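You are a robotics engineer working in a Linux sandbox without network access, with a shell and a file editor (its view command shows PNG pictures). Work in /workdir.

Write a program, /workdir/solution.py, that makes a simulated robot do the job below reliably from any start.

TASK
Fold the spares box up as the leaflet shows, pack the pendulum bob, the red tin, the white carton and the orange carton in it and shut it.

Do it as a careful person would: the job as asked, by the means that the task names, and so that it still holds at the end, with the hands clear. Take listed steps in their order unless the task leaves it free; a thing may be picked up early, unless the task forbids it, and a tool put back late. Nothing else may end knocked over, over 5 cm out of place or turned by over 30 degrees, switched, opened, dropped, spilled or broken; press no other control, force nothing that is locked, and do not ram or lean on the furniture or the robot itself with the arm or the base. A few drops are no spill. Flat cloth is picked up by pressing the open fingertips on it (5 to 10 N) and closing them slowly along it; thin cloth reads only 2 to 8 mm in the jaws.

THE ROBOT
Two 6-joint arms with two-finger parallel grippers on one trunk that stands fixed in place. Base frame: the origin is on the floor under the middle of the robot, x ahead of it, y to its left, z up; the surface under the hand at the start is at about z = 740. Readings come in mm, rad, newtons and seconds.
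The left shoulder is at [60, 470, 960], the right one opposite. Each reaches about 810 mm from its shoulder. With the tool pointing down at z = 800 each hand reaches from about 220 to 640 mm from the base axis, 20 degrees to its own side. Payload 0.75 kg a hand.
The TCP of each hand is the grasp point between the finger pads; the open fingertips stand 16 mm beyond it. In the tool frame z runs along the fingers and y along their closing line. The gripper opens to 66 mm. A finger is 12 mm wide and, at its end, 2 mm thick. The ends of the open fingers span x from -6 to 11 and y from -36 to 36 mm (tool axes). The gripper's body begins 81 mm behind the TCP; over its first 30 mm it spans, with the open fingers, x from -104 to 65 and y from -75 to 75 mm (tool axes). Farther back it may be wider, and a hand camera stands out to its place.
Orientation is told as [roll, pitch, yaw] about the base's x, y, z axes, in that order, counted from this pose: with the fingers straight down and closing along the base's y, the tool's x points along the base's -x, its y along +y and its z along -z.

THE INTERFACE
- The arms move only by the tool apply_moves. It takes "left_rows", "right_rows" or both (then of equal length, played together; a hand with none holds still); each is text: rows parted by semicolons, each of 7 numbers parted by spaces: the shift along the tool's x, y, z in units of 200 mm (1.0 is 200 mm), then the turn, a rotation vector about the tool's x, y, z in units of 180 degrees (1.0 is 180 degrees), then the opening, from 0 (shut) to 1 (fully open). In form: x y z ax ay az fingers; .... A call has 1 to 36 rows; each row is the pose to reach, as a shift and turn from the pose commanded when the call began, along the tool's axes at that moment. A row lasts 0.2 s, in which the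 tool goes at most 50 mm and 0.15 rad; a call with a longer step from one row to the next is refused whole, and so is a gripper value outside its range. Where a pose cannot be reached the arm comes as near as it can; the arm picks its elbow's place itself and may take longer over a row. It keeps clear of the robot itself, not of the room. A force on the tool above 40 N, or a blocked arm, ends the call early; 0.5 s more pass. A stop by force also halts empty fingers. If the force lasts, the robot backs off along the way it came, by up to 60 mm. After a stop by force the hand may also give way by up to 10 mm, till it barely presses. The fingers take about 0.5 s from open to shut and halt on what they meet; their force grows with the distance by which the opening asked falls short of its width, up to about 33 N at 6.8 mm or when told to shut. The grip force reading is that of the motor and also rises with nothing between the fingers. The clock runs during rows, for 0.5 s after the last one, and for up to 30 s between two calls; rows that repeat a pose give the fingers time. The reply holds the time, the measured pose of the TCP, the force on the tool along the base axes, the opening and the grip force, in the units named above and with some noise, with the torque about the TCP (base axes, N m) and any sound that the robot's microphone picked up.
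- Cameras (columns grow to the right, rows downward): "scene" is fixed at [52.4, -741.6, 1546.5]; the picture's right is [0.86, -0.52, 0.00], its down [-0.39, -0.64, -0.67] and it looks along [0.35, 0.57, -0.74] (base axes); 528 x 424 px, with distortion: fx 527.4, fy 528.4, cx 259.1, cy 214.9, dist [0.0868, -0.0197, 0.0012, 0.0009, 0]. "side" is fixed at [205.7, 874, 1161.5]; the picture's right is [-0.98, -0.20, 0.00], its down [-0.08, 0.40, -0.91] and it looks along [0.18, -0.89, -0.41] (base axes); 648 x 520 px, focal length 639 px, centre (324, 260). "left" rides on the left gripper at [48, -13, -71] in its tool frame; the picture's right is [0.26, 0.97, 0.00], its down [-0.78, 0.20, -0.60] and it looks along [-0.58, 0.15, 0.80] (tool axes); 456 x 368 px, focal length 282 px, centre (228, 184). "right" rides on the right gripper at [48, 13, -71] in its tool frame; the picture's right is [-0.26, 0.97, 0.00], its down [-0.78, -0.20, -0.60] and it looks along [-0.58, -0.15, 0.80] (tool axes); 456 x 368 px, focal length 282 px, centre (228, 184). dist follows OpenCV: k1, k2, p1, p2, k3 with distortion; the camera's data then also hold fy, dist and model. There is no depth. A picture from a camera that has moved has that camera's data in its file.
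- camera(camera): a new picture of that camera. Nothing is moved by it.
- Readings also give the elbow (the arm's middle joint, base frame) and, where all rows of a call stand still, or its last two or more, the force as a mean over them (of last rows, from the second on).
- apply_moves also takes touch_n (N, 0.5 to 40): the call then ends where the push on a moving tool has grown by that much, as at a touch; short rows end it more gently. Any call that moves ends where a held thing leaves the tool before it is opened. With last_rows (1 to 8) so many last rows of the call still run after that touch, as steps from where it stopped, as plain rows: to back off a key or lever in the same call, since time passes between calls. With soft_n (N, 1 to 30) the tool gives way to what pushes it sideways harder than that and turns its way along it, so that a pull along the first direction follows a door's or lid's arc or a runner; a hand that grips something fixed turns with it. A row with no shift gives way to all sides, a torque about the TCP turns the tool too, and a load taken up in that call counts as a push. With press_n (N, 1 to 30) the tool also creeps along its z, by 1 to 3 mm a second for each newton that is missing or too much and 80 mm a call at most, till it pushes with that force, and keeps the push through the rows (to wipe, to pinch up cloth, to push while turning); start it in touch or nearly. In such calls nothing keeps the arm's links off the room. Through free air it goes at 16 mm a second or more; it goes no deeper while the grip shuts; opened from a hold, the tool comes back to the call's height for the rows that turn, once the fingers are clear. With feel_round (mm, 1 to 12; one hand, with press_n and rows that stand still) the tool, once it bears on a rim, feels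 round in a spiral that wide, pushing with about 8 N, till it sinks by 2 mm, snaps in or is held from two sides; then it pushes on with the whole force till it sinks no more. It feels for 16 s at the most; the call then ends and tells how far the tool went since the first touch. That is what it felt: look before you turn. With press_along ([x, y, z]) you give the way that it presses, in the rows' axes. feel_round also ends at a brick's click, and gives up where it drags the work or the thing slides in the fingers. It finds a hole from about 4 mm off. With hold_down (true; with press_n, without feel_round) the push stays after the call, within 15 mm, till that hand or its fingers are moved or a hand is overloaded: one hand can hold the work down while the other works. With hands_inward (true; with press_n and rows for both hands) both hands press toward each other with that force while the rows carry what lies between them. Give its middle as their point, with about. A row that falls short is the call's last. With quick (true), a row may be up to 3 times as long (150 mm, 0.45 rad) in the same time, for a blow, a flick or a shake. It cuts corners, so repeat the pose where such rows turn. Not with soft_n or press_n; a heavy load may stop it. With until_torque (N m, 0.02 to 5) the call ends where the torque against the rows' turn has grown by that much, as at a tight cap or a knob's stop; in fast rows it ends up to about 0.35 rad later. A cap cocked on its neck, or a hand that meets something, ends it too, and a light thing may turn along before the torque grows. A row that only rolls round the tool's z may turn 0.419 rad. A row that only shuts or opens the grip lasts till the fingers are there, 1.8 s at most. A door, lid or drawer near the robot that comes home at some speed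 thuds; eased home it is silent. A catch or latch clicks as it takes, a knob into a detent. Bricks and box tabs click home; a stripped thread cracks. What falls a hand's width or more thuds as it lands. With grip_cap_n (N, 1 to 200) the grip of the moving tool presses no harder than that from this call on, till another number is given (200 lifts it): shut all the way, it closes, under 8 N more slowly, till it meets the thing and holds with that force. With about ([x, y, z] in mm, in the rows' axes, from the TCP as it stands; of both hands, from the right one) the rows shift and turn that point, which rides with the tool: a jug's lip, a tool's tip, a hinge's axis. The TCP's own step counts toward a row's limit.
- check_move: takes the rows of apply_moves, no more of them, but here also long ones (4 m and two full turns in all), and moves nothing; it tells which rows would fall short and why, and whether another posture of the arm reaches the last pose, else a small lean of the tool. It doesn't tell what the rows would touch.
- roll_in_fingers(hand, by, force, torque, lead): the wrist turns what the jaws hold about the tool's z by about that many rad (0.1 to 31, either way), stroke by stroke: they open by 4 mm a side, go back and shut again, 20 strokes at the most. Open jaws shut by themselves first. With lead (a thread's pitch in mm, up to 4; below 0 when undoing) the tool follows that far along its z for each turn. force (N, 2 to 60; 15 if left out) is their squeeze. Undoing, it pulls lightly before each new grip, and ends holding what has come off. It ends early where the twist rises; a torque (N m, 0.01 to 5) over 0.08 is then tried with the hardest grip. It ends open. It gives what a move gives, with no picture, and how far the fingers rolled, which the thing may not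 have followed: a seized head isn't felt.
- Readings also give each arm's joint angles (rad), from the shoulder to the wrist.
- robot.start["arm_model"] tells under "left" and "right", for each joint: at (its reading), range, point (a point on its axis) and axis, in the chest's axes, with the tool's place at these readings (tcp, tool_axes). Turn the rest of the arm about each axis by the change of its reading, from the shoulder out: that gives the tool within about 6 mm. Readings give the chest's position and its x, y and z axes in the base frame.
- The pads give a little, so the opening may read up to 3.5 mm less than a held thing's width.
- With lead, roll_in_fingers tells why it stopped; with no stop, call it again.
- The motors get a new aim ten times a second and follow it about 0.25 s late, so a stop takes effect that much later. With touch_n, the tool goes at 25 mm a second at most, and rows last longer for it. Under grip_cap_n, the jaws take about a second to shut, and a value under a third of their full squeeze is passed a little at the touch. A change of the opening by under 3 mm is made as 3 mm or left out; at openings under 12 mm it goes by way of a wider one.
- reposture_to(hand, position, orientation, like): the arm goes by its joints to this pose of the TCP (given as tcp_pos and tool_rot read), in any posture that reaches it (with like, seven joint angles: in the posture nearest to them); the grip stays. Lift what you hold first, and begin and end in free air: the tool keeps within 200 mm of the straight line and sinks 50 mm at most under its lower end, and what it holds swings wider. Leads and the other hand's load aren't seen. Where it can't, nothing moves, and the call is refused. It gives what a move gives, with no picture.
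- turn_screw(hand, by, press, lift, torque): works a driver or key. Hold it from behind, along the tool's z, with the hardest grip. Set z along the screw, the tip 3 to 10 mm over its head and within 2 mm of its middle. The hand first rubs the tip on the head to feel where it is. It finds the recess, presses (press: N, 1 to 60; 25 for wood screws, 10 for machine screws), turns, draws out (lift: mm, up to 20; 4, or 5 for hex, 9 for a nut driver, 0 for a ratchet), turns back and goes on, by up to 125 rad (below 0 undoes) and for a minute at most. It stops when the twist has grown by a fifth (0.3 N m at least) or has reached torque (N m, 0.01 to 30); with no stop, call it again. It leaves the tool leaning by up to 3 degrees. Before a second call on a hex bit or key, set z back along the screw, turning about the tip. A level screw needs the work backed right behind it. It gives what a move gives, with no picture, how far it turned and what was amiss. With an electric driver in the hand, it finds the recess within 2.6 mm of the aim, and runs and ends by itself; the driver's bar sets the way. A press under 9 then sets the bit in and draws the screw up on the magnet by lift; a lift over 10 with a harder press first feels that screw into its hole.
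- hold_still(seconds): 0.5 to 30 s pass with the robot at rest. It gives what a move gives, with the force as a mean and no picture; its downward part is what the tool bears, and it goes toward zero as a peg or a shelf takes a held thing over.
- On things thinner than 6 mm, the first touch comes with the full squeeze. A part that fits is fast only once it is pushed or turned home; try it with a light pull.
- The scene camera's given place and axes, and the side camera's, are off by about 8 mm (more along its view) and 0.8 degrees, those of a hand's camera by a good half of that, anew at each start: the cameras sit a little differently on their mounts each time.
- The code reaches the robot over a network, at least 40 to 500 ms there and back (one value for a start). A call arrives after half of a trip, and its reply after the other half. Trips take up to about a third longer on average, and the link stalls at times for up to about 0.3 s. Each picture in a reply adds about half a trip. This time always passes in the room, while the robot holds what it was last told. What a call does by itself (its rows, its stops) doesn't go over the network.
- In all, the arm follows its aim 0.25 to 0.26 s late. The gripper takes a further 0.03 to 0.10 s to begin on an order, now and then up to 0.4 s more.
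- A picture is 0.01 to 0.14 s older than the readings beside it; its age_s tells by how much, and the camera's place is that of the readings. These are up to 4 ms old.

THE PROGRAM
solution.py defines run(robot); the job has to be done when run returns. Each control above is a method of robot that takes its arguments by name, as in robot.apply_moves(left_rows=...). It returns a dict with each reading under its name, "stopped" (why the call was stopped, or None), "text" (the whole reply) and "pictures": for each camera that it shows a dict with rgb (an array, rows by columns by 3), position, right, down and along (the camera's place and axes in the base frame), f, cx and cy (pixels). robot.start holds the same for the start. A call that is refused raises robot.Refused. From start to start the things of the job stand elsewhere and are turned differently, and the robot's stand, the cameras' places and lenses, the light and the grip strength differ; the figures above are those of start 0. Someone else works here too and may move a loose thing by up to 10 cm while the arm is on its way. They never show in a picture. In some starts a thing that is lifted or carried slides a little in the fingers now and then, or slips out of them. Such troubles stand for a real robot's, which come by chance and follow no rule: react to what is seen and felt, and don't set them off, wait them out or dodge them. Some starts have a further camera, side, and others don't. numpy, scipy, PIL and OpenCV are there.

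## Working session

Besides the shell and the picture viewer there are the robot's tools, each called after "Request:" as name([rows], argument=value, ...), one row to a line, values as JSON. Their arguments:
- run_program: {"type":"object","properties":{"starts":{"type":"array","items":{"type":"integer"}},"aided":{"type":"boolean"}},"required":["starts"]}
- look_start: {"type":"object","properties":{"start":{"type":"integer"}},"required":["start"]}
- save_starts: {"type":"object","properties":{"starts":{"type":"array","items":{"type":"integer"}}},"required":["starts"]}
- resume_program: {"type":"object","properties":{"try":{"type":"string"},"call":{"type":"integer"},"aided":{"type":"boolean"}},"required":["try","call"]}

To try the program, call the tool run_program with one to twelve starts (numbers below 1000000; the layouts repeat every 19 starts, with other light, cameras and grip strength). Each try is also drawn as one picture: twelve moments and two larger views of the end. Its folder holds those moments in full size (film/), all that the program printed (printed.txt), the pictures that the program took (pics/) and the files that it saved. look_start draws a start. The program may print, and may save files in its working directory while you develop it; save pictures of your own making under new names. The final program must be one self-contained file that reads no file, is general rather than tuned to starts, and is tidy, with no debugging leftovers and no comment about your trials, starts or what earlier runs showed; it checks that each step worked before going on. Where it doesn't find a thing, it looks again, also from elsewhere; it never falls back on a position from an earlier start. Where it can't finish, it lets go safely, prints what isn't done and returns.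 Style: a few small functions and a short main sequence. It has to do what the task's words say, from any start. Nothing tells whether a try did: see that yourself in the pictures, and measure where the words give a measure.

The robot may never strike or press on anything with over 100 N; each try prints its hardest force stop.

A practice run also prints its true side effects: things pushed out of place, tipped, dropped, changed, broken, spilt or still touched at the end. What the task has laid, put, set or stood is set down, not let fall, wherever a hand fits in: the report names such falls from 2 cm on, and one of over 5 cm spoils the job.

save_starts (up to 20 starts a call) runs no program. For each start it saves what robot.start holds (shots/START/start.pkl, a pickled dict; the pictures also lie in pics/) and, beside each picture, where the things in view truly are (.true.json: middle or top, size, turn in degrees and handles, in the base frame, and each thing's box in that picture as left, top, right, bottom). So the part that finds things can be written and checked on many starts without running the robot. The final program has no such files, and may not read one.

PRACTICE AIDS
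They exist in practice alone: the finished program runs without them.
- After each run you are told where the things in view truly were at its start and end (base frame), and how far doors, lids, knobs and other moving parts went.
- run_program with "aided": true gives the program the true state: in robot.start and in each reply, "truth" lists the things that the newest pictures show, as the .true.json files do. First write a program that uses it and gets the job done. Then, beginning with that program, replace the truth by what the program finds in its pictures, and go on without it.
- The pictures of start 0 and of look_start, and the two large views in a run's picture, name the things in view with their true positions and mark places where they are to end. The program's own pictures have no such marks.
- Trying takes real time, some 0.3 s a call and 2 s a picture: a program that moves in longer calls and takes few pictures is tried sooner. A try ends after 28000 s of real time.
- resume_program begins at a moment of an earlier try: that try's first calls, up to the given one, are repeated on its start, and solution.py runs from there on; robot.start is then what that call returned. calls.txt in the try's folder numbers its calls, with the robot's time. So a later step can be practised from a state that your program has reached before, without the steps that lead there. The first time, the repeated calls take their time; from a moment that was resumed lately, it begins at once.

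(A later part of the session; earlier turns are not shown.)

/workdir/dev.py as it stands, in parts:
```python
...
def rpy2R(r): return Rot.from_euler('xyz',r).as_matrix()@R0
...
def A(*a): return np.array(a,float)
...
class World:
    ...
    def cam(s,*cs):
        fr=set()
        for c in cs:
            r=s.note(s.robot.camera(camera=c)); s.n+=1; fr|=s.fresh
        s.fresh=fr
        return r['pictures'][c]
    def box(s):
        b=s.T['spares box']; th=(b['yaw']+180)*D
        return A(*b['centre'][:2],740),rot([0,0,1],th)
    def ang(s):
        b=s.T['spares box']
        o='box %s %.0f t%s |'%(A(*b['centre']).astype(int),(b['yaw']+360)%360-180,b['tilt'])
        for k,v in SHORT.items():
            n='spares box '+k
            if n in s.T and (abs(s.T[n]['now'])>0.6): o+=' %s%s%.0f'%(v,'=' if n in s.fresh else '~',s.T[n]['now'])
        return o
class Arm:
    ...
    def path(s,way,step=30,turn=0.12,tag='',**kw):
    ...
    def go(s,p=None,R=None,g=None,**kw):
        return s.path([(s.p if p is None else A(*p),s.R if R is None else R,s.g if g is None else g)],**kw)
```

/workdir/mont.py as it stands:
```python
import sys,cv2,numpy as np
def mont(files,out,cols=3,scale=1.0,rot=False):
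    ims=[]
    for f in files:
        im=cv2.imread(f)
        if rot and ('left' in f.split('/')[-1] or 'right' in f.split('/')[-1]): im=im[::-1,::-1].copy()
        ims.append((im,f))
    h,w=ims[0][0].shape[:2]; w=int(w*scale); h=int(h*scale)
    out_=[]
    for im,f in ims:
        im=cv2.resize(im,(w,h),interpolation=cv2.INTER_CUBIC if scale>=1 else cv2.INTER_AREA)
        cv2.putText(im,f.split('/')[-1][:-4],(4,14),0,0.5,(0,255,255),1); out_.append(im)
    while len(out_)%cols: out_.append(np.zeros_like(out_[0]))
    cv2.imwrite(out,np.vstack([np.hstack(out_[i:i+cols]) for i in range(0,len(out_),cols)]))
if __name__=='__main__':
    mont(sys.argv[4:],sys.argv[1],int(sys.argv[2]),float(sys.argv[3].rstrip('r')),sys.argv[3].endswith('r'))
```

View /workdir/v/a.png

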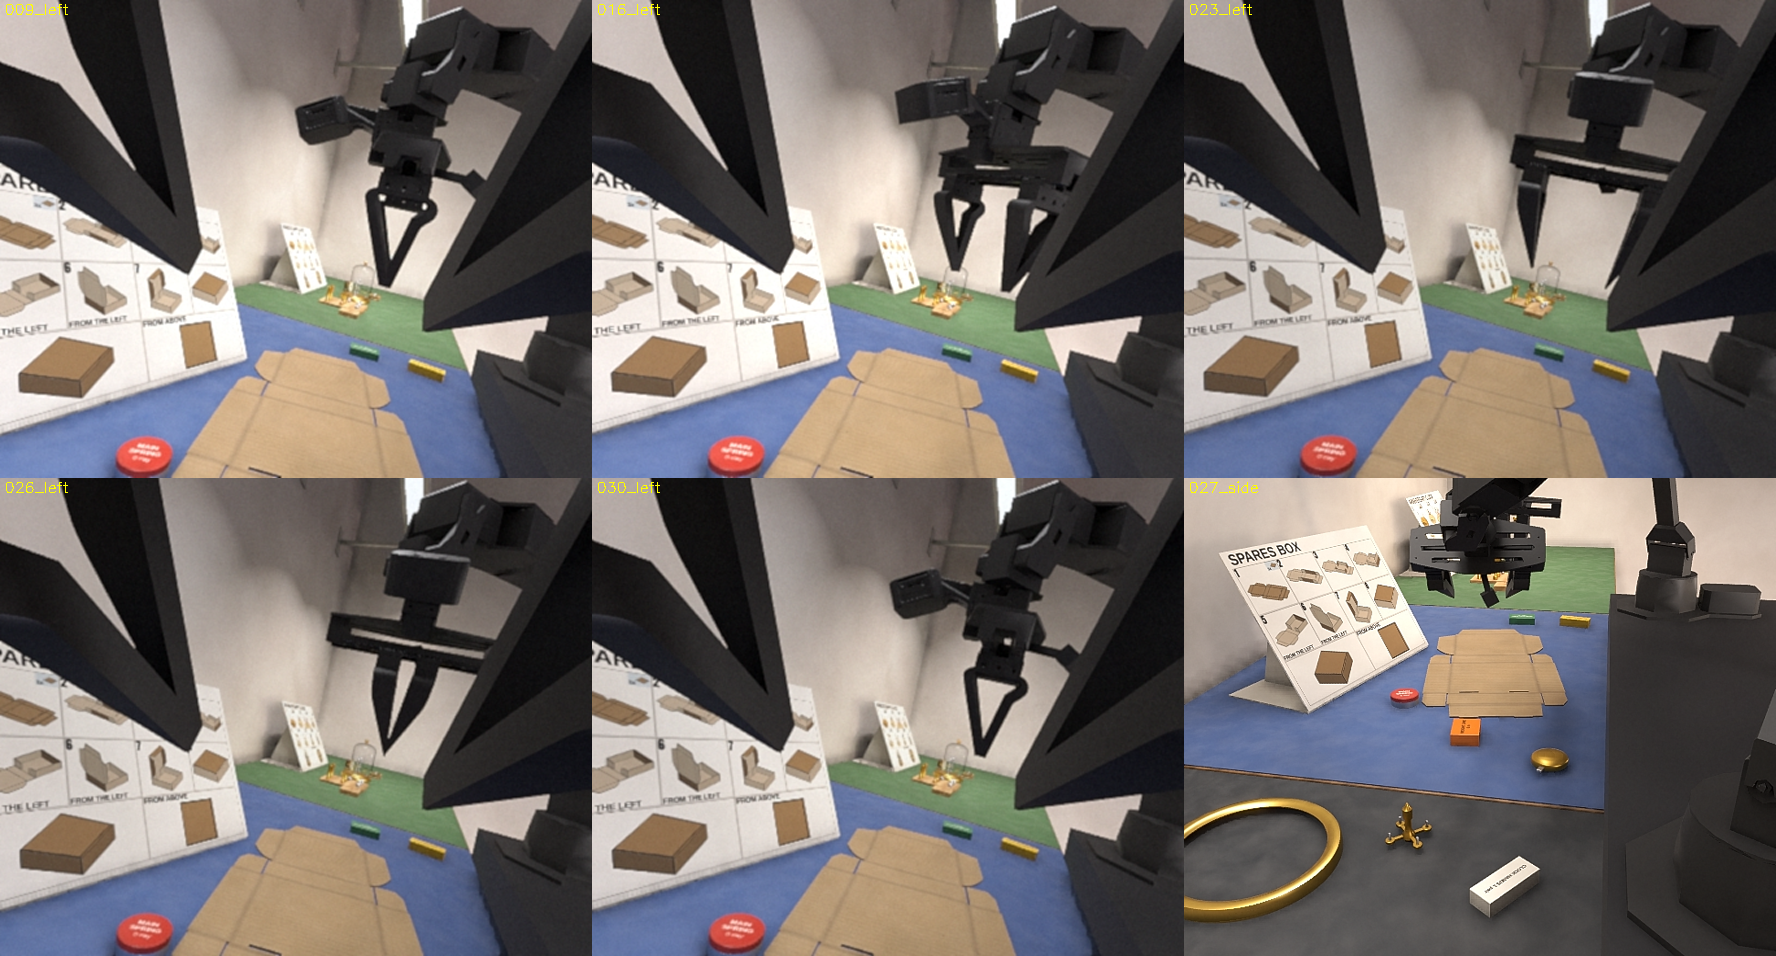

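```bash
cd /workdir; cat > viz.py <<'EOF'
import cv2,json,numpy as np
from dev import *
def load(f):
    c=json.load(open(f[:-4]+'.json')); c={k:(np.array(v) if isinstance(v,list) else v) for k,v in c.items()}
    c['rgb']=cv2.imread(f)[:,:,::-1].copy(); return c
def proj(c,P):
    d=np.asarray(P,float)-c['position']; z=d@c['along']; x=d@c['right']/z; y=d@c['down']/z
    if 'dist' in c:
        k1,k2,p1,p2,k3=c['dist']; r2=x*x+y*y; s=1+k1*r2+k2*r2**2+k3*r2**3
        x,y=x*s+2*p1*x*y+p2*(r2+2*x*x),y*s+p1*(r2+2*y*y)+2*p2*x*y
    return np.stack([c['f']*x+c['cx'],c.get('fy',c['f'])*y+c['cy']],-1)
def rect(c,o,a,b,ra,rb,s=3,grid=10,gain=1):
    U,V=np.meshgrid(np.arange(ra[0],ra[1],1/s),np.arange(rb[0],rb[1],1/s))
    px=(proj(c,o+U[...,None]*a+V[...,None]*b)-0.5).astype(np.float32)
    im=cv2.remap(c['rgb'][:,:,::-1],px[...,0],px[...,1],cv2.INTER_CUBIC)
    im=np.clip(im*float(gain),0,255).astype(np.uint8)
    if grid:
        ov=im.copy()
        for u in range(int(np.ceil(ra[0]/grid))*grid,int(ra[1]),grid):
            x=int((u-ra[0])*s); cv2.line(ov,(x,0),(x,im.shape[0]),(0,255,255) if u%(5*grid)==0 else (255,255,255),1)
        for v in range(int(np.ceil(rb[0]/grid))*grid,int(rb[1]),grid):
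            y=int((v-rb[0])*s); cv2.line(ov,(0,y),(im.shape[1],y),(0,255,255) if v%(5*grid)==0 else (255,255,255),1)
        im=cv2.addWeighted(im,0.75,ov,0.25,0)
        for u in range(int(np.ceil(ra[0]/grid/5))*grid*5,int(ra[1]),grid*5): cv2.putText(im,str(u),(int((u-ra[0])*s)+2,12),0,0.45,(0,0,255),1)
        for v in range(int(np.ceil(rb[0]/grid/5))*grid*5,int(rb[1]),grid*5): cv2.putText(im,str(v),(2,int((v-rb[0])*s)-2),0,0.45,(0,0,255),1)
    return im
EOF
python3 - <<'EOF'
import sys; sys.path.insert(0,'/workdir')
from viz import *
P='/workdir/runs/003_start0/pics/'
o=A(350.3,-101,995)
a=rect(load(P+'026_left.png'),o,A(-1,0,0),A(0,0,-1),(-110,90),(-200,50),3,gain=1.3)
a2=rect(load(P+'023_left.png'),o,A(-1,0,0),A(0,0,-1),(-110,90),(-200,50),3,gain=1.3)
b=rect(load(P+'030_left.png'),o,A(-1,0,0),A(0,0,-1),(-130,70),(-200,50),3,gain=1.3)
cv2.imwrite('/workdir/v/a.png',np.hstack([a,a2,b]))
th=12*D; u=A(np.cos(th),np.sin(th),0); v=A(-np.sin(th),np.cos(th),0)
c=load('/workdir/shots/0/pics/000_scene.png')
cv2.imwrite('/workdir/v/b.png',rect(c,A(402,-218,743),v,u,(-370,220),(-160,160),3))
EOF
```

```text
(no output)
```

View /workdir/v/a.png

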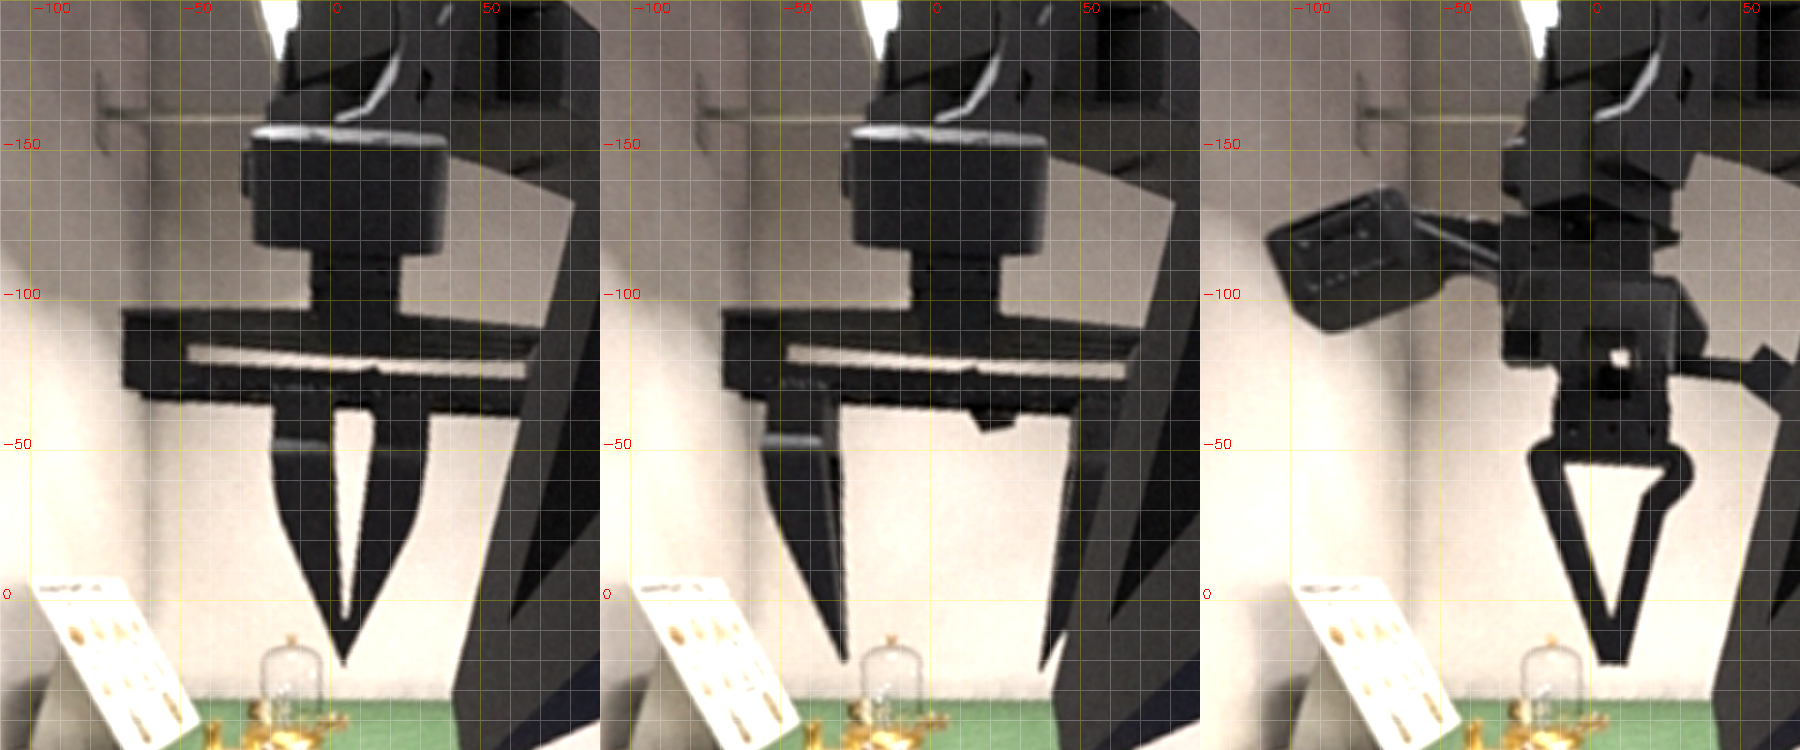

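View /workdir/v/b.png

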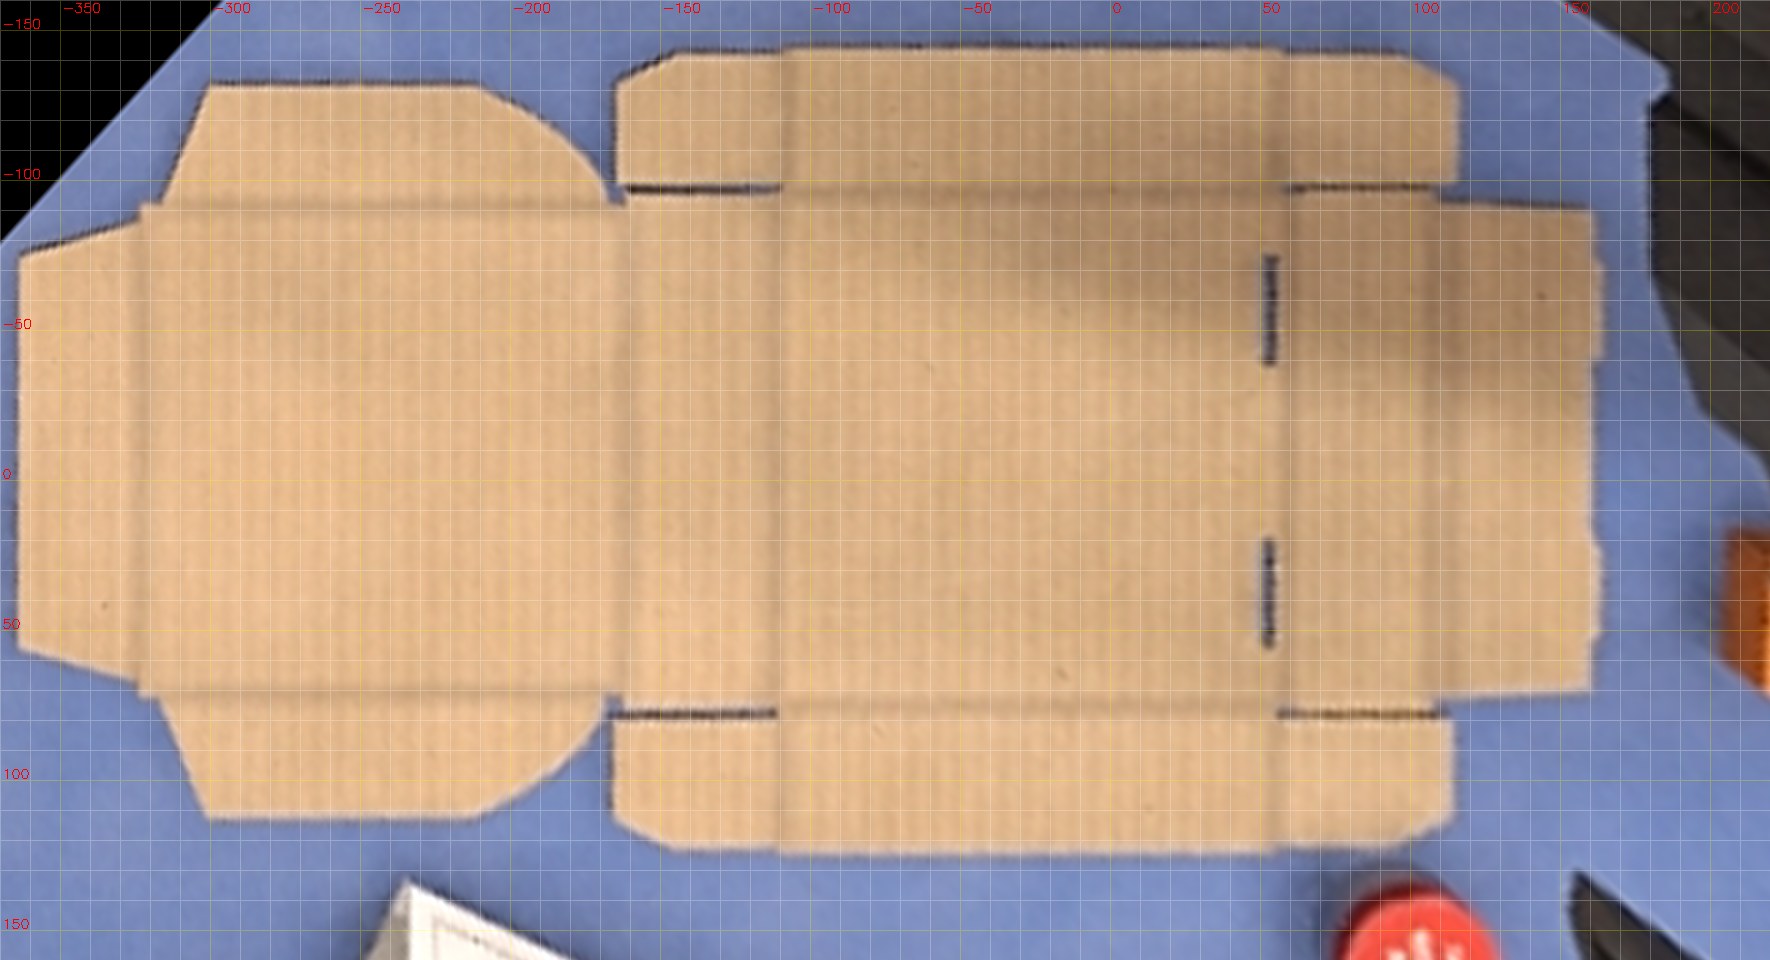

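```bash
cd /workdir
cat >> dev.py <<'EOF'
TIP=A(2.5,0,16)
def tipoff(g,f): return TIP+A(0,f*g*33,0)   # f=+1/-1 finger on tool +y/-y, 0 middle
def toolR(ydir,lean=None):
    """tool down, its y along ydir; lean = rotation vector applied afterwards"""
    y=A(*ydir); y/=np.linalg.norm(y); z=A(0,0,-1); R=np.c_[np.cross(y,z),y,z]
    return R if lean is None else Rot.from_rotvec(lean).as_matrix()@R
def at(p,R,g,f=0): return (A(*p)-R@tipoff(g,f),R,g)
EOF
cat > solution.py <<'EOF'
import sys; sys.path.insert(0,'/workdir')
from dev import *
def run(robot):
    w=World(robot); L=w.arm['left']; R=w.arm['right']
    o,B=w.box(); u,v,z=B.T
    P=lambda a,b,c: o+B@A(a,b,c)
    # left side wall (far from the robot): tool y along -u, finger -y is the outer one
    R1=toolR(-u,v*4*D)
    R.path([at(P(143,0,80),R1,1,-1)])
    R.path([at(P(143,0,15),R1,1,-1)]); w.cam('right')
    R.path([at(P(143,0,-10),R1,1,-1)],step=5,tag='down'); w.cam('right','side')
    R.path([at(P(143,0,-20),R1,1,-1)],step=5,tag='down'); w.cam('right','side')
    R.path([at(P(77,0,-16),R1,0.85,1)],step=5,tag='close'); w.cam('right','side')
    for a,g in ((0,.85),(-8,.83),(-16,.8),(-24,.75)):
        R1=toolR(-u,v*a*D)
        R.path([at(P(77,0,-12),R1,g,1)],step=5,turn=0.05,tag='tilt'); w.cam('right','side')
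    R.go(g=1); R.go(R.p+A(0,0,60)); w.cam('right','side'); print(w.ang())
EOF
```

```text
(no output)
```

Request:
run_program(starts=[0], aided=true)

```text
start 0: the program ran to its end; ended at 19 s after 28 calls; force stops 0; side effects: none; picture: runs/004_start0/film.png
truly, at the start (base frame, mm): spares box middle [402.0, -218.0, 741.0], turned -168.0 degrees; pendulum bob middle [257.0, 120.0, 749.0], turned -18.0 degrees; spares box inside top [402.0, -220.0, 743.0], turned -168.0 degrees; red tin middle [537.0, -63.0, 749.0], turned -157.0 degrees; white carton middle [275.0, 397.0, 749.0], turned 56.0 degrees; orange carton middle [395.0, 53.0, 750.0], turned -81.0 degrees; spares box front wall middle [378.0, -109.0, 741.0], turned to -0.0 degrees (shut 90.0, open 0.0); spares box right side middle [293.0, -241.0, 741.0], turned to 0.0 degrees (shut 90.0, open 0.0); spares box wall top middle [372.0, -82.0, 741.0], turned to -0.0 degrees (shut 90.0, open 0.0); pendulum spider middle [402.0, 330.0, 765.0], turned -92.0 degrees; spares box right front ear middle [269.0, -132.0, 741.0], turned to -0.0 degrees (shut 90.0, open 0.0); spares box inner wall middle [366.0, -55.0, 741.0], turned to 0.0 degrees (shut 90.0, open 0.0); spares box left side middle [510.0, -194.0, 741.0], turned to 0.0 degrees (shut 90.0, open 0.0); spares box back wall middle [425.0, -327.0, 741.0], turned to -0.0 degrees (shut 90.0, open 0.0); spares box left front ear middle [486.0, -84.0, 741.0], turned to -0.0 degrees (shut 90.0, open 0.0); spares box right back ear middle [317.0, -350.0, 741.0], turned to 0.0 degrees (shut 90.0, open 0.0)
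truly, at the end (base frame, mm): spares box middle [390.0, -224.0, 741.0], turned -166.0 degrees; pendulum bob middle [257.0, 120.0, 749.0], turned -18.0 degrees; spares box inside top [391.0, -225.0, 743.0], turned -166.0 degrees; red tin middle [537.0, -63.0, 749.0], turned -157.0 degrees; white carton middle [275.0, 397.0, 749.0], turned 56.0 degrees; orange carton middle [395.0, 53.0, 750.0], turned -81.0 degrees; spares box left side middle [498.0, -197.0, 742.0], turned to 0.2 degrees (shut 90.0, open 0.0); spares box left front ear middle [472.0, -88.0, 742.0], turned to 0.1 degrees (shut 90.0, open 0.0); spares box left back ear middle [524.0, -305.0, 742.0], turned to 0.4 degrees (shut 90.0, open 0.0); spares box front wall middle [364.0, -116.0, 742.0], turned to 0.0 degrees (shut 90.0, open 0.0); spares box back wall middle [417.0, -332.0, 742.0], turned to 0.0 degrees (shut 90.0, open 0.0); spares box wall top middle [358.0, -89.0, 742.0], turned to -0.0 degrees (shut 90.0, open 0.0); spares box inner wall middle [351.0, -62.0, 742.0], turned to -0.0 degrees (shut 90.0, open 0.0); spares box right side middle [282.0, -250.0, 741.0], turned to -0.0 degrees (shut 90.0, open 0.0); spares box leaflet middle [730.0, -210.0, 873.0], turned -104.0 degrees; spares box left lid wing middle [541.0, -414.0, 742.0], turned to 0.0 degrees (shut 90.0, open 0.0)
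truly, parts that move: spares box front wall turns from 90 (shut) to 0 (open) degrees: -0 at the start, -0 to 0.1 on the way, 0 at the end; spares box right side turns from 90 (shut) to 0 (open) degrees: 0 at the start, 0 to 0 on the way, -0 at the end; spares box wall top turns from 90 (shut) to 0 (open) degrees: -0 at the start, -0 to -0 on the way, -0 at the end; spares box right front ear turns from 90 (shut) to 0 (open) degrees: -0 at the start, -0 to -0 on the way, -0 at the end; spares box inner wall turns from 90 (shut) to 0 (open) degrees: 0 at the start, 0 to 0 on the way, -0 at the end; spares box left side turns from 90 (shut) to 0 (open) degrees: 0 at the start, 0 to 0.2 on the way, 0.2 at the end; spares box back wall turns from 90 (shut) to 0 (open) degrees: -0 at the start, -0 to 0.1 on the way, 0 at the end; spares box left front ear turns from 90 (shut) to 0 (open) degrees: -0 at the start, -0 to 0.1 on the way, 0.1 at the end
  1 r          [ 510.2 -192.3  840.2] err [-0.   0.1  1.9] [ 0.2  0.  -0.3] F [-14.5  -8.    1.4] g 66.0 0.1   box [ 402 -218  741] 12 t0 |
  2 r          [ 513.7 -190.   779.4] err [3.5 2.4 6.1] [ 0.4 -0.3 -0.2] F [ 0.9 -0.5  3.9] g 66.0 0.0   box [ 402 -218  741] 12 t0 |
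  4 r down     [ 513.1 -190.4  759.2] err [ 2.9  2.  10.9] [ 0.5 -0.4 -0.2] F [-8.9 -5.5 12.9] g 65.0 0.0   box [ 402 -218  741] 12 t0 |
  7 r down     [ 514.1 -190.2  758.5] err [ 3.9  2.2 20.2] [ 0.5 -0.6 -0.3] F [-18.6 -11.8  24.4] g 63.7 0.0   box [ 402 -218  741] 12 t0 |
 10 r close    [ 517.3 -189.3  758.6] err [12.   4.2 20.6] [ 1.3 -1.9 -0.3] F [ 9.5  4.2 16.8] g 56.6 0.0   box [ 402 -218  741] 12 t0 |
 13 r tilt     [ 516.1 -189.7  760.5] err [11.9  4.  16.5] [ 1.6 -1.6 -0.3] F [10.1  5.  12.2] g 56.2 0.1   box [ 402 -218  741] 12 t0 |
 16 r tilt     [ 513.3 -190.7  764.6] err [12.1  3.7 16.9] [ 1.7 -1.7 -0.2] F [ 9.6  5.4 13.6] g 55.9 0.1   box [ 402 -218  741] 12 t0 |
 19 r tilt     [ 508.2 -191.9  767.7] err [10.9  3.3 17. ] [ 1.3 -1.8 -0.3] F [ 5.3  3.7 15. ] g 52.3 0.0   box [ 402 -218  741] 12 t0 |
 22 r tilt     [ 503.6 -192.9  769.6] err [11.1  3.3 16.9] [ 1.3 -1.8 -0.1] F [ 0.3  0.1 17. ] g 48.6 0.1   box [ 403 -217  741] 12 t0 |
 25 r          [ 506.6 -191.9  773.3] err [14.1  4.3 20.6] [ 1.6 -2.4 -0. ] F [ 1.2 -1.3 15.5] g 64.4 0.1   box [ 400 -218  741] 12 t0 |
 26 r          [ 492.6 -197.   806.1] err [ 0.1 -0.8 -6.6] [-0.3  0.6 -0.3] F [ 7.4  5.4 -6.9] g 65.7 0.1   box [ 390 -224  741] 14 t0 |
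box [ 390 -224  741] 14 t0 |
```

```bash
cd /workdir; P=runs/004_start0/pics; python3 mont.py v/a.png 4 1r $(ls $P/*right.png | tail -9| sed -n '1p;3p;4p;6p;7p;8p;9p') $(ls $P/*side.png | tail -2 | head -1)
```

```text
(no output)
```

View /workdir/v/a.png

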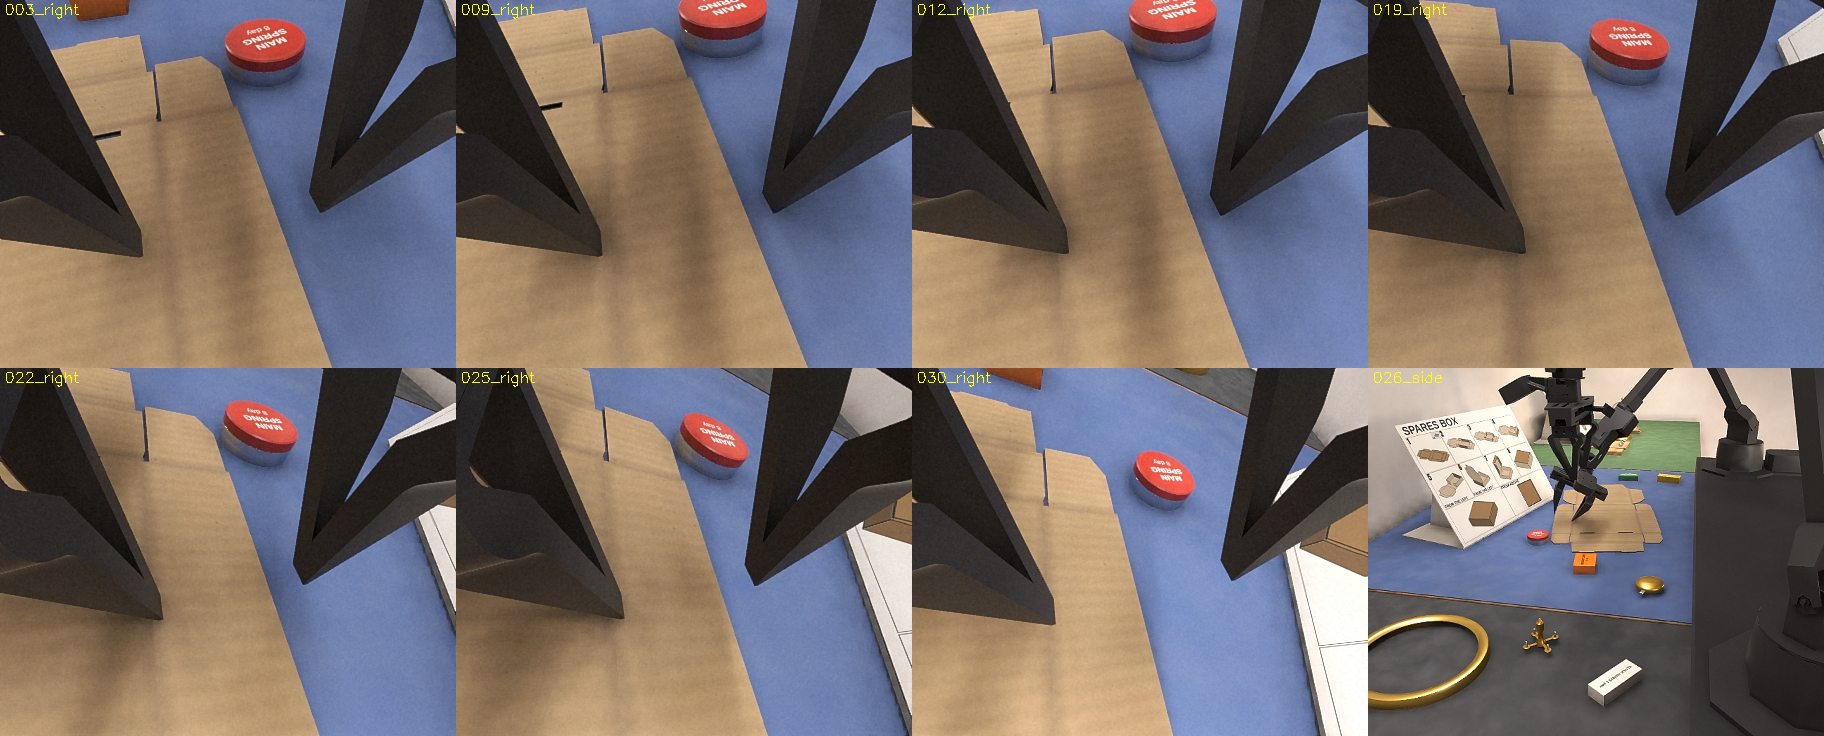

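```bash
cd /workdir; cat > solution.py <<'EOF'
import sys; sys.path.insert(0,'/workdir')
from dev import *
def run(robot):
    w=World(robot); L=w.arm['left']; R=w.arm['right']
    o,B=w.box(); u,v,z=B.T
    P=lambda a,b,c: o+B@A(a,b,c)
    # pinch at left side wall
    R1=toolR(-u,v*5*D)
    R.path([at(P(140,0,80),R1,1,-1)])
    R.path([at(P(138,0,15),R1,1,-1)]); w.cam('right')
    R.path([at(P(138,0,-7),R1,1,-1)],step=5,tag='down')
    R.go(g=0.4,tag='close'); w.cam('right','side')
    for dz in (5,5,5,5,10,10):
        R.go(R.p+A(0,0,dz),tag='up'); w.cam('right')
    R.go(g=1); R.go(R.p+A(0,0,80)); w.cam('right','side'); print(w.ang())
    o,B=w.box(); u,v,z=B.T
    # wedge under flap
    R1=toolR(v,u*50*D)
    R.go(P(0,-200,200))
    R.path([at(P(0,-355,100),R1,1,-1)])
    R.path([at(P(0,-355,15),R1,1,-1)]); w.cam('right')
    R.path([at(P(0,-355,-7),R1,1,-1)],step=5,tag='down'); w.cam('right')
    for b in (-335,-325,-315):
        R.path([at(P(0,b,-7),R1,1,-1)],step=5,tag='in'); w.cam('right')
    for h in (10,25,40):
        R.path([at(P(0,-315,h),R1,1,-1)],step=5,tag='up'); w.cam('right')
EOF
```

```text
(no output)
```

Request:
run_program(starts=[0], aided=true)

```text
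start 0: the program ran to its end; ended at 33 s after 41 calls; force stops 0; side effects: none; picture: runs/005_start0/film.png
truly, at the start (base frame, mm): spares box middle [402.0, -218.0, 741.0], turned -168.0 degrees; pendulum bob middle [257.0, 120.0, 749.0], turned -18.0 degrees; spares box inside top [402.0, -220.0, 743.0], turned -168.0 degrees; red tin middle [537.0, -63.0, 749.0], turned -157.0 degrees; white carton middle [275.0, 397.0, 749.0], turned 56.0 degrees; orange carton middle [395.0, 53.0, 750.0], turned -81.0 degrees; spares box front wall middle [378.0, -109.0, 741.0], turned to -0.0 degrees (shut 90.0, open 0.0); spares box right side middle [293.0, -241.0, 741.0], turned to 0.0 degrees (shut 90.0, open 0.0); spares box wall top middle [372.0, -82.0, 741.0], turned to -0.0 degrees (shut 90.0, open 0.0); pendulum spider middle [402.0, 330.0, 765.0], turned -92.0 degrees; spares box right front ear middle [269.0, -132.0, 741.0], turned to -0.0 degrees (shut 90.0, open 0.0); spares box inner wall middle [366.0, -55.0, 741.0], turned to 0.0 degrees (shut 90.0, open 0.0); spares box left side middle [510.0, -194.0, 741.0], turned to 0.0 degrees (shut 90.0, open 0.0); spares box back wall middle [425.0, -327.0, 741.0], turned to -0.0 degrees (shut 90.0, open 0.0); spares box left front ear middle [486.0, -84.0, 741.0], turned to -0.0 degrees (shut 90.0, open 0.0); spares box right back ear middle [317.0, -350.0, 741.0], turned to 0.0 degrees (shut 90.0, open 0.0)
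truly, at the end (base frame, mm): spares box middle [376.0, -196.0, 742.0], turned -166.0 degrees; pendulum bob middle [257.0, 120.0, 749.0], turned -18.0 degrees; spares box inside top [377.0, -198.0, 743.0], turned -166.0 degrees; red tin middle [537.0, -63.0, 749.0], turned -157.0 degrees; white carton middle [275.0, 397.0, 749.0], turned 56.0 degrees; orange carton middle [395.0, 53.0, 750.0], turned -81.0 degrees; spares box lid flap middle [455.0, -505.0, 742.0], turned to 0.0 degrees (shut 90.0, open 0.0); spares box lid middle [430.0, -407.0, 741.0], turned to 0.0 degrees (shut 90.0, open 0.0); green carton middle [400.0, -640.0, 749.0], turned 7.0 degrees; spares box right lid wing middle [333.0, -435.0, 742.0], turned to 0.0 degrees (shut 90.0, open 0.0); spares box left lid wing middle [528.0, -385.0, 742.0], turned to 0.0 degrees (shut 90.0, open 0.0); spares box back wall middle [404.0, -304.0, 742.0], turned to -0.0 degrees (shut 90.0, open 0.0); yellow carton middle [260.0, -635.0, 750.0], turned -10.0 degrees; spares box right back ear middle [296.0, -331.0, 742.0], turned to 0.0 degrees (shut 90.0, open 0.0); spares box left back ear middle [511.0, -276.0, 742.0], turned to 0.0 degrees (shut 90.0, open 0.0); pendulum spider middle [402.0, 330.0, 765.0], turned -92.0 degrees
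truly, parts that move: spares box front wall turns from 90 (shut) to 0 (open) degrees: -0 at the start, -0 to -0 on the way, 0 at the end; spares box right side turns from 90 (shut) to 0 (open) degrees: 0 at the start, 0 to 0 on the way, 0 at the end; spares box wall top turns from 90 (shut) to 0 (open) degrees: -0 at the start, -0 to -0 on the way, 0 at the end; spares box right front ear turns from 90 (shut) to 0 (open) degrees: -0 at the start, -0 to -0 on the way, -0 at the end; spares box inner wall turns from 90 (shut) to 0 (open) degrees: 0 at the start, 0 to 0 on the way, 0 at the end; spares box left side turns from 90 (shut) to 0 (open) degrees: 0 at the start, 0 to 0 on the way, -0 at the end; spares box back wall turns from 90 (shut) to 0 (open) degrees: -0 at the start, -0 to -0 on the way, -0 at the end; spares box left front ear turns from 90 (shut) to 0 (open) degrees: -0 at the start, -0 to 0.1 on the way, 0.1 at the end
  [ 509.  -191.2  758.6] err [3.3 2.2 1.8] [ 0.4 -0.5 -0.2] F [2.6 1.7 0.3] g 26.9 1.5   box [ 390 -224  742] 13 t0 |
 10 r up       [ 507.4 -192.4  758.9] err [ 1.7  1.  -2.9] [ 0.1  0.  -0.1] F [ 6.7  4.2 -1.9] g 26.7 0.3   box [ 388 -225  742] 14 t0 |
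 12 r up       [ 505.6 -193.2  758.6] err [-0.1  0.2 -8.2] [-0.2  0.5 -0.1] F [13.1  6.8 -6. ] g 26.7 0.3   box [ 386 -226  742] 14 t0 |
 14 r up       [ 504.2 -194.1  759.6] err [ -1.5  -0.7 -12.2] [-0.5  0.9 -0.1] F [15.1  9.1 -8.1] g 26.5 0.1   box [ 384 -227  742] 14 t0 |
 16 r up       [ 503.9 -194.5  769.1] err [ -1.8  -1.1 -12.7] [-0.4  0.8 -0.1] F [15.5  9.4 -7.9] g 26.5 0.0   box [ 384 -227  742] 14 t0 |
 18 r up       [ 503.6 -194.5  780. ] err [ -2.1  -1.1 -11.8] [-0.4  0.7 -0. ] F [15.7  8.6 -7.3] g 26.5 0.1   box [ 384 -227  742] 14 t0 |
 20 r          [ 503.  -195.   780.5] err [ -2.7  -1.6 -11.3] [-0.4  0.8 -0. ] F [15.7  9.9 -6. ] g 65.5 0.2   box [ 384 -227  742] 14 t0 |
 21 r          [ 501.6 -195.9  857.7] err [ -4.1  -2.5 -14.1] [-0.7  1.4 -0. ] F [ 2.2  0.9 -5.6] g 65.5 0.0   box [ 384 -227  742] 14 t0 |
box [ 384 -227  742] 14 t0 |
 24 r          [ 433.8 -421.9  934.8] err [ 1.4 -0.8 -5.2] [ 0.6  0.5 -0.3] F [11.5  1.5 -2.2] g 65.5 0.0   box [ 384 -227  742] 14 t0 |
 25 r          [ 470.2 -557.8  875.4] err [ 0.1  4.4 -0.2] [0.6 0.  0.2] F [-11.    6.1   2.3] g 65.5 0.1   box [ 384 -227  742] 14 t0 |
 26 r          [ 469.9 -556.6  791.4] err [-0.2  5.6  0.8] [ 0.8  0.3 -0.3] F [-7.4  4.1  4.2] g 65.5 0.1   box [ 384 -227  742] 14 t0 |
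 28 r down     [ 470.3 -557.5  776.3] err [0.2 4.7 7.7] [ 1.   0.5 -0.6] F [-13.4   6.   17.1] g 63.8 0.0   box [ 384 -227  742] 14 t0 |
 30 r in       [ 469.5 -556.6  776.7] err [  4.2 -13.8   8.1] [ 0.1 -0.9 -2.4] F [  9.3 -12.5  11.2] g 64.7 0.1   box [ 384 -227  742] 14 t0 |
 32 r in       [ 467.7 -553.4  777.1] err [  4.8 -20.3   8.5] [ 0.1 -1.4 -3. ] F [  9.9 -13.2   9.2] g 65.0 0.0   box [ 384 -227  742] 14 t0 |
 34 r in       [ 467.2 -520.9  777. ] err [6.7 2.4 8.4] [ 0.7 -0.9 -0.5] F [ 5.9 -4.1 10.8] g 64.4 0.0   box [ 377 -199  742] 14 t0 |
 36 r up       [ 460.9 -519.5  777.4] err [ 0.4  3.8 -8.2] [ 1.1  0.6 -0.5] F [11.1 -5.4 -6.8] g 65.4 0.0   box [ 376 -197  742] 14 t0 |
 38 r up       [ 459.6 -519.1  791.5] err [-0.9  4.2 -9.1] [ 1.1  0.7 -0.3] F [10.5 -5.1 -7.5] g 65.5 0.0   box [ 376 -196  742] 14 t0 |
 40 r up       [ 459.3 -518.8  806.6] err [-1.2  4.5 -9. ] [ 1.1  0.7 -0.3] F [10.9 -5.9 -8.1] g 65.5 0.1   box [ 376 -196  742] 14 t0 |
```

```bash
cd /workdir; P=runs/005_start0/pics; head -6 runs/005_start0/printed.txt; python3 mont.py v/a.png 4 1r $(ls $P/*right.png | sed -n '2p;3p;4p;6p;12p;13p;15p;16p')
```

```text
  1 r          [ 506.8 -192.6  841. ] err [-0.8  0.4  2.2] [ 0.3  0.2 -0.3] F [-14.4  -7.9   1.3] g 66.0 0.1   box [ 402 -218  741] 12 t0 |
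  2 r          [ 508.9 -190.7  779.8] err [3.2 2.7 6. ] [ 0.4 -0.1 -0.4] F [-0.7 -1.5  3.8] g 66.0 0.0   box [ 402 -218  741] 12 t0 |
  4 r down     [ 508.4 -190.7  759.9] err [2.7 2.7 8.1] [ 0.5 -0.3 -0.3] F [-0.8 -0.5  8.2] g 65.7 0.0   box [ 402 -218  741] 12 t0 |
  5 r close    [ 510.1 -190.5  758.5] err [4.4 2.9 6.7] [ 0.6 -0.8 -0.2] F [1.7 1.2 5.8] g 27.9 4.5   box [ 392 -222  741] 13 t0 |
  8 r up       [ 509.  -191.2  758.6] err [3.3 2.2 1.8] [ 0.4 -0.5 -0.2] F [2.6 1.7 0.3] g 26.9 1.5   box [ 390 -224  742] 13 t0 |
 10 r up       [ 507.4 -192.4  758.9] err [ 1.7  1.  -2.9] [ 0.1  0.  -0.1] F [ 6.7  4.2 -1.9] g 26.7 0.3   box [ 388 -225  742] 14 t0 |
```

View /workdir/v/a.png

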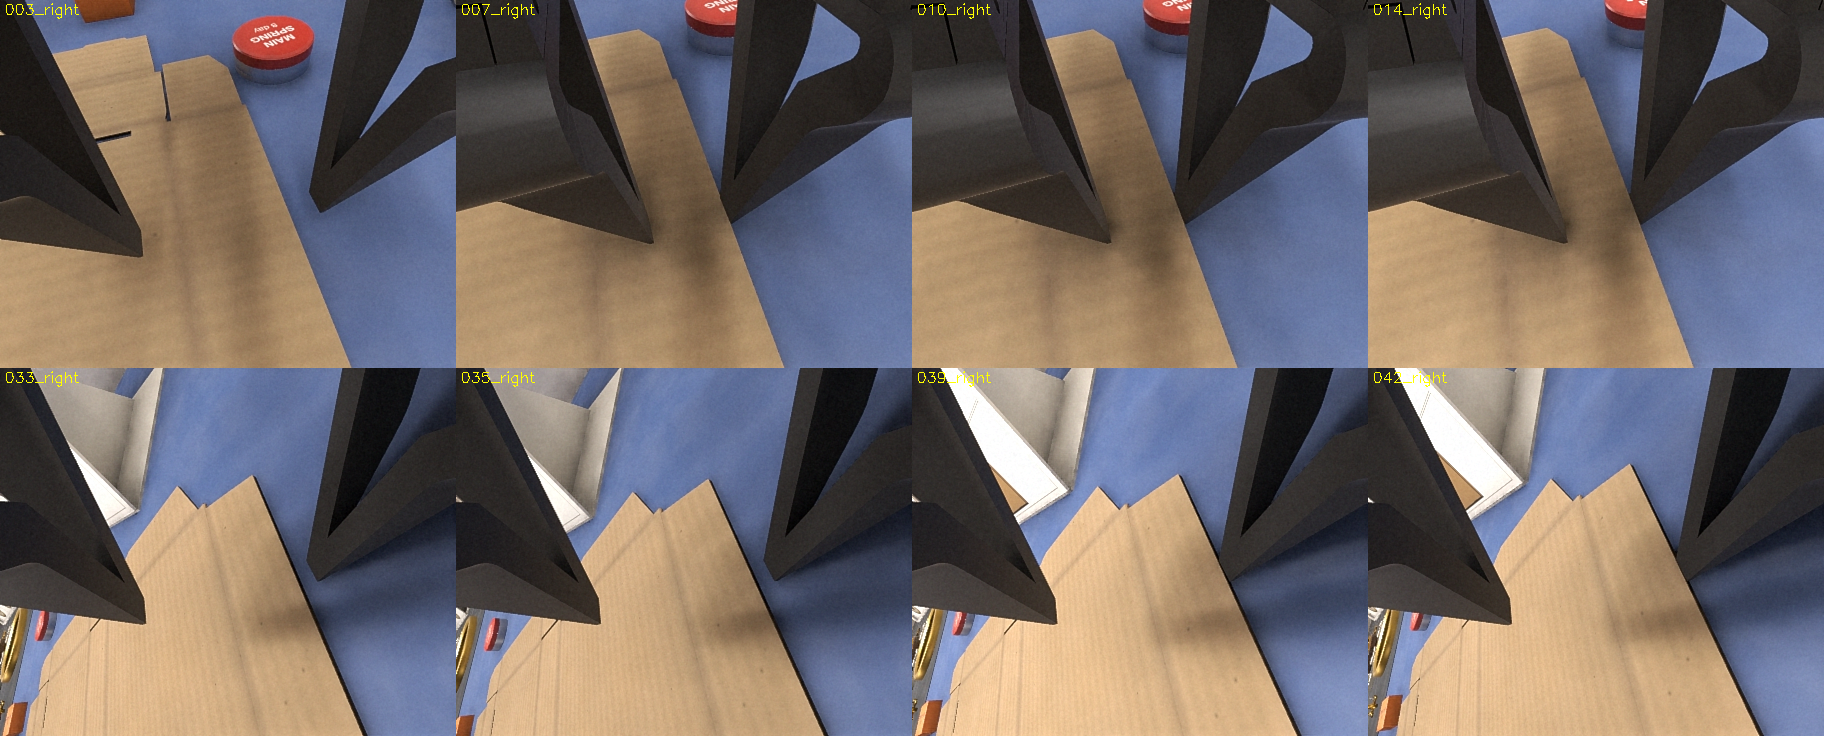

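```bash
cd /workdir; cat > solution.py <<'EOF'
import sys; sys.path.insert(0,'/workdir')
from dev import *
def run(robot):
    w=World(robot); L=w.arm['left']; R=w.arm['right']
    o,B=w.box(); u,v,z=B.T
    P=lambda a,b,c: o+B@A(a,b,c)
    R.go(P(0,-250,250))
    RL=rpy2R([0,-0.6,-1.05])
    L.path([at(P(0,60,80),RL,0)]); L.path([at(P(0,60,20),RL,0)])
    L.path([at(P(0,60,-12),RL,0)],step=5,tag='hold')
    # wedge under flap
    R1=toolR(v,u*50*D)
    R.path([at(P(0,-350,100),R1,1,-1)])
    R.path([at(P(0,-350,15),R1,1,-1)]); 
    R.path([at(P(0,-350,-3),R1,1,-1)],step=5,tag='down'); w.cam('right')
    for b in (-335,-325,-315):
        R.path([at(P(0,b,-3),R1,1,-1)],step=5,tag='in'); w.cam('right')
    for h in (10,25,40):
        R.path([at(P(0,-315,h),R1,1,-1)],step=5,tag='up'); w.cam('right')
    R.path([at(P(0,-360,60),R1,1,-1)],tag='away'); w.cam('right')
    # vertical finger at the side wall
    o,B=w.box(); u,v,z=B.T
    R1=toolR(-u,v*15*D)
    R.path([at(P(0,-200,150),R1,1,-1),at(P(145,-30,80),R1,1,-1)])
    R.path([at(P(145,-30,15),R1,1,-1)]); 
    R.path([at(P(145,-30,-3),R1,1,-1)],step=5,tag='down'); w.cam('right')
    R.path([at(P(120,-30,-3),R1,1,-1)],step=5,tag='in'); w.cam('right')
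    for a,h in ((120,10),(118,20),(115,30),(110,40)):
        R.path([at(P(a,-30,h),R1,1,-1)],step=5,tag='up'); w.cam('right')
EOF
```

```text
(no output)
```

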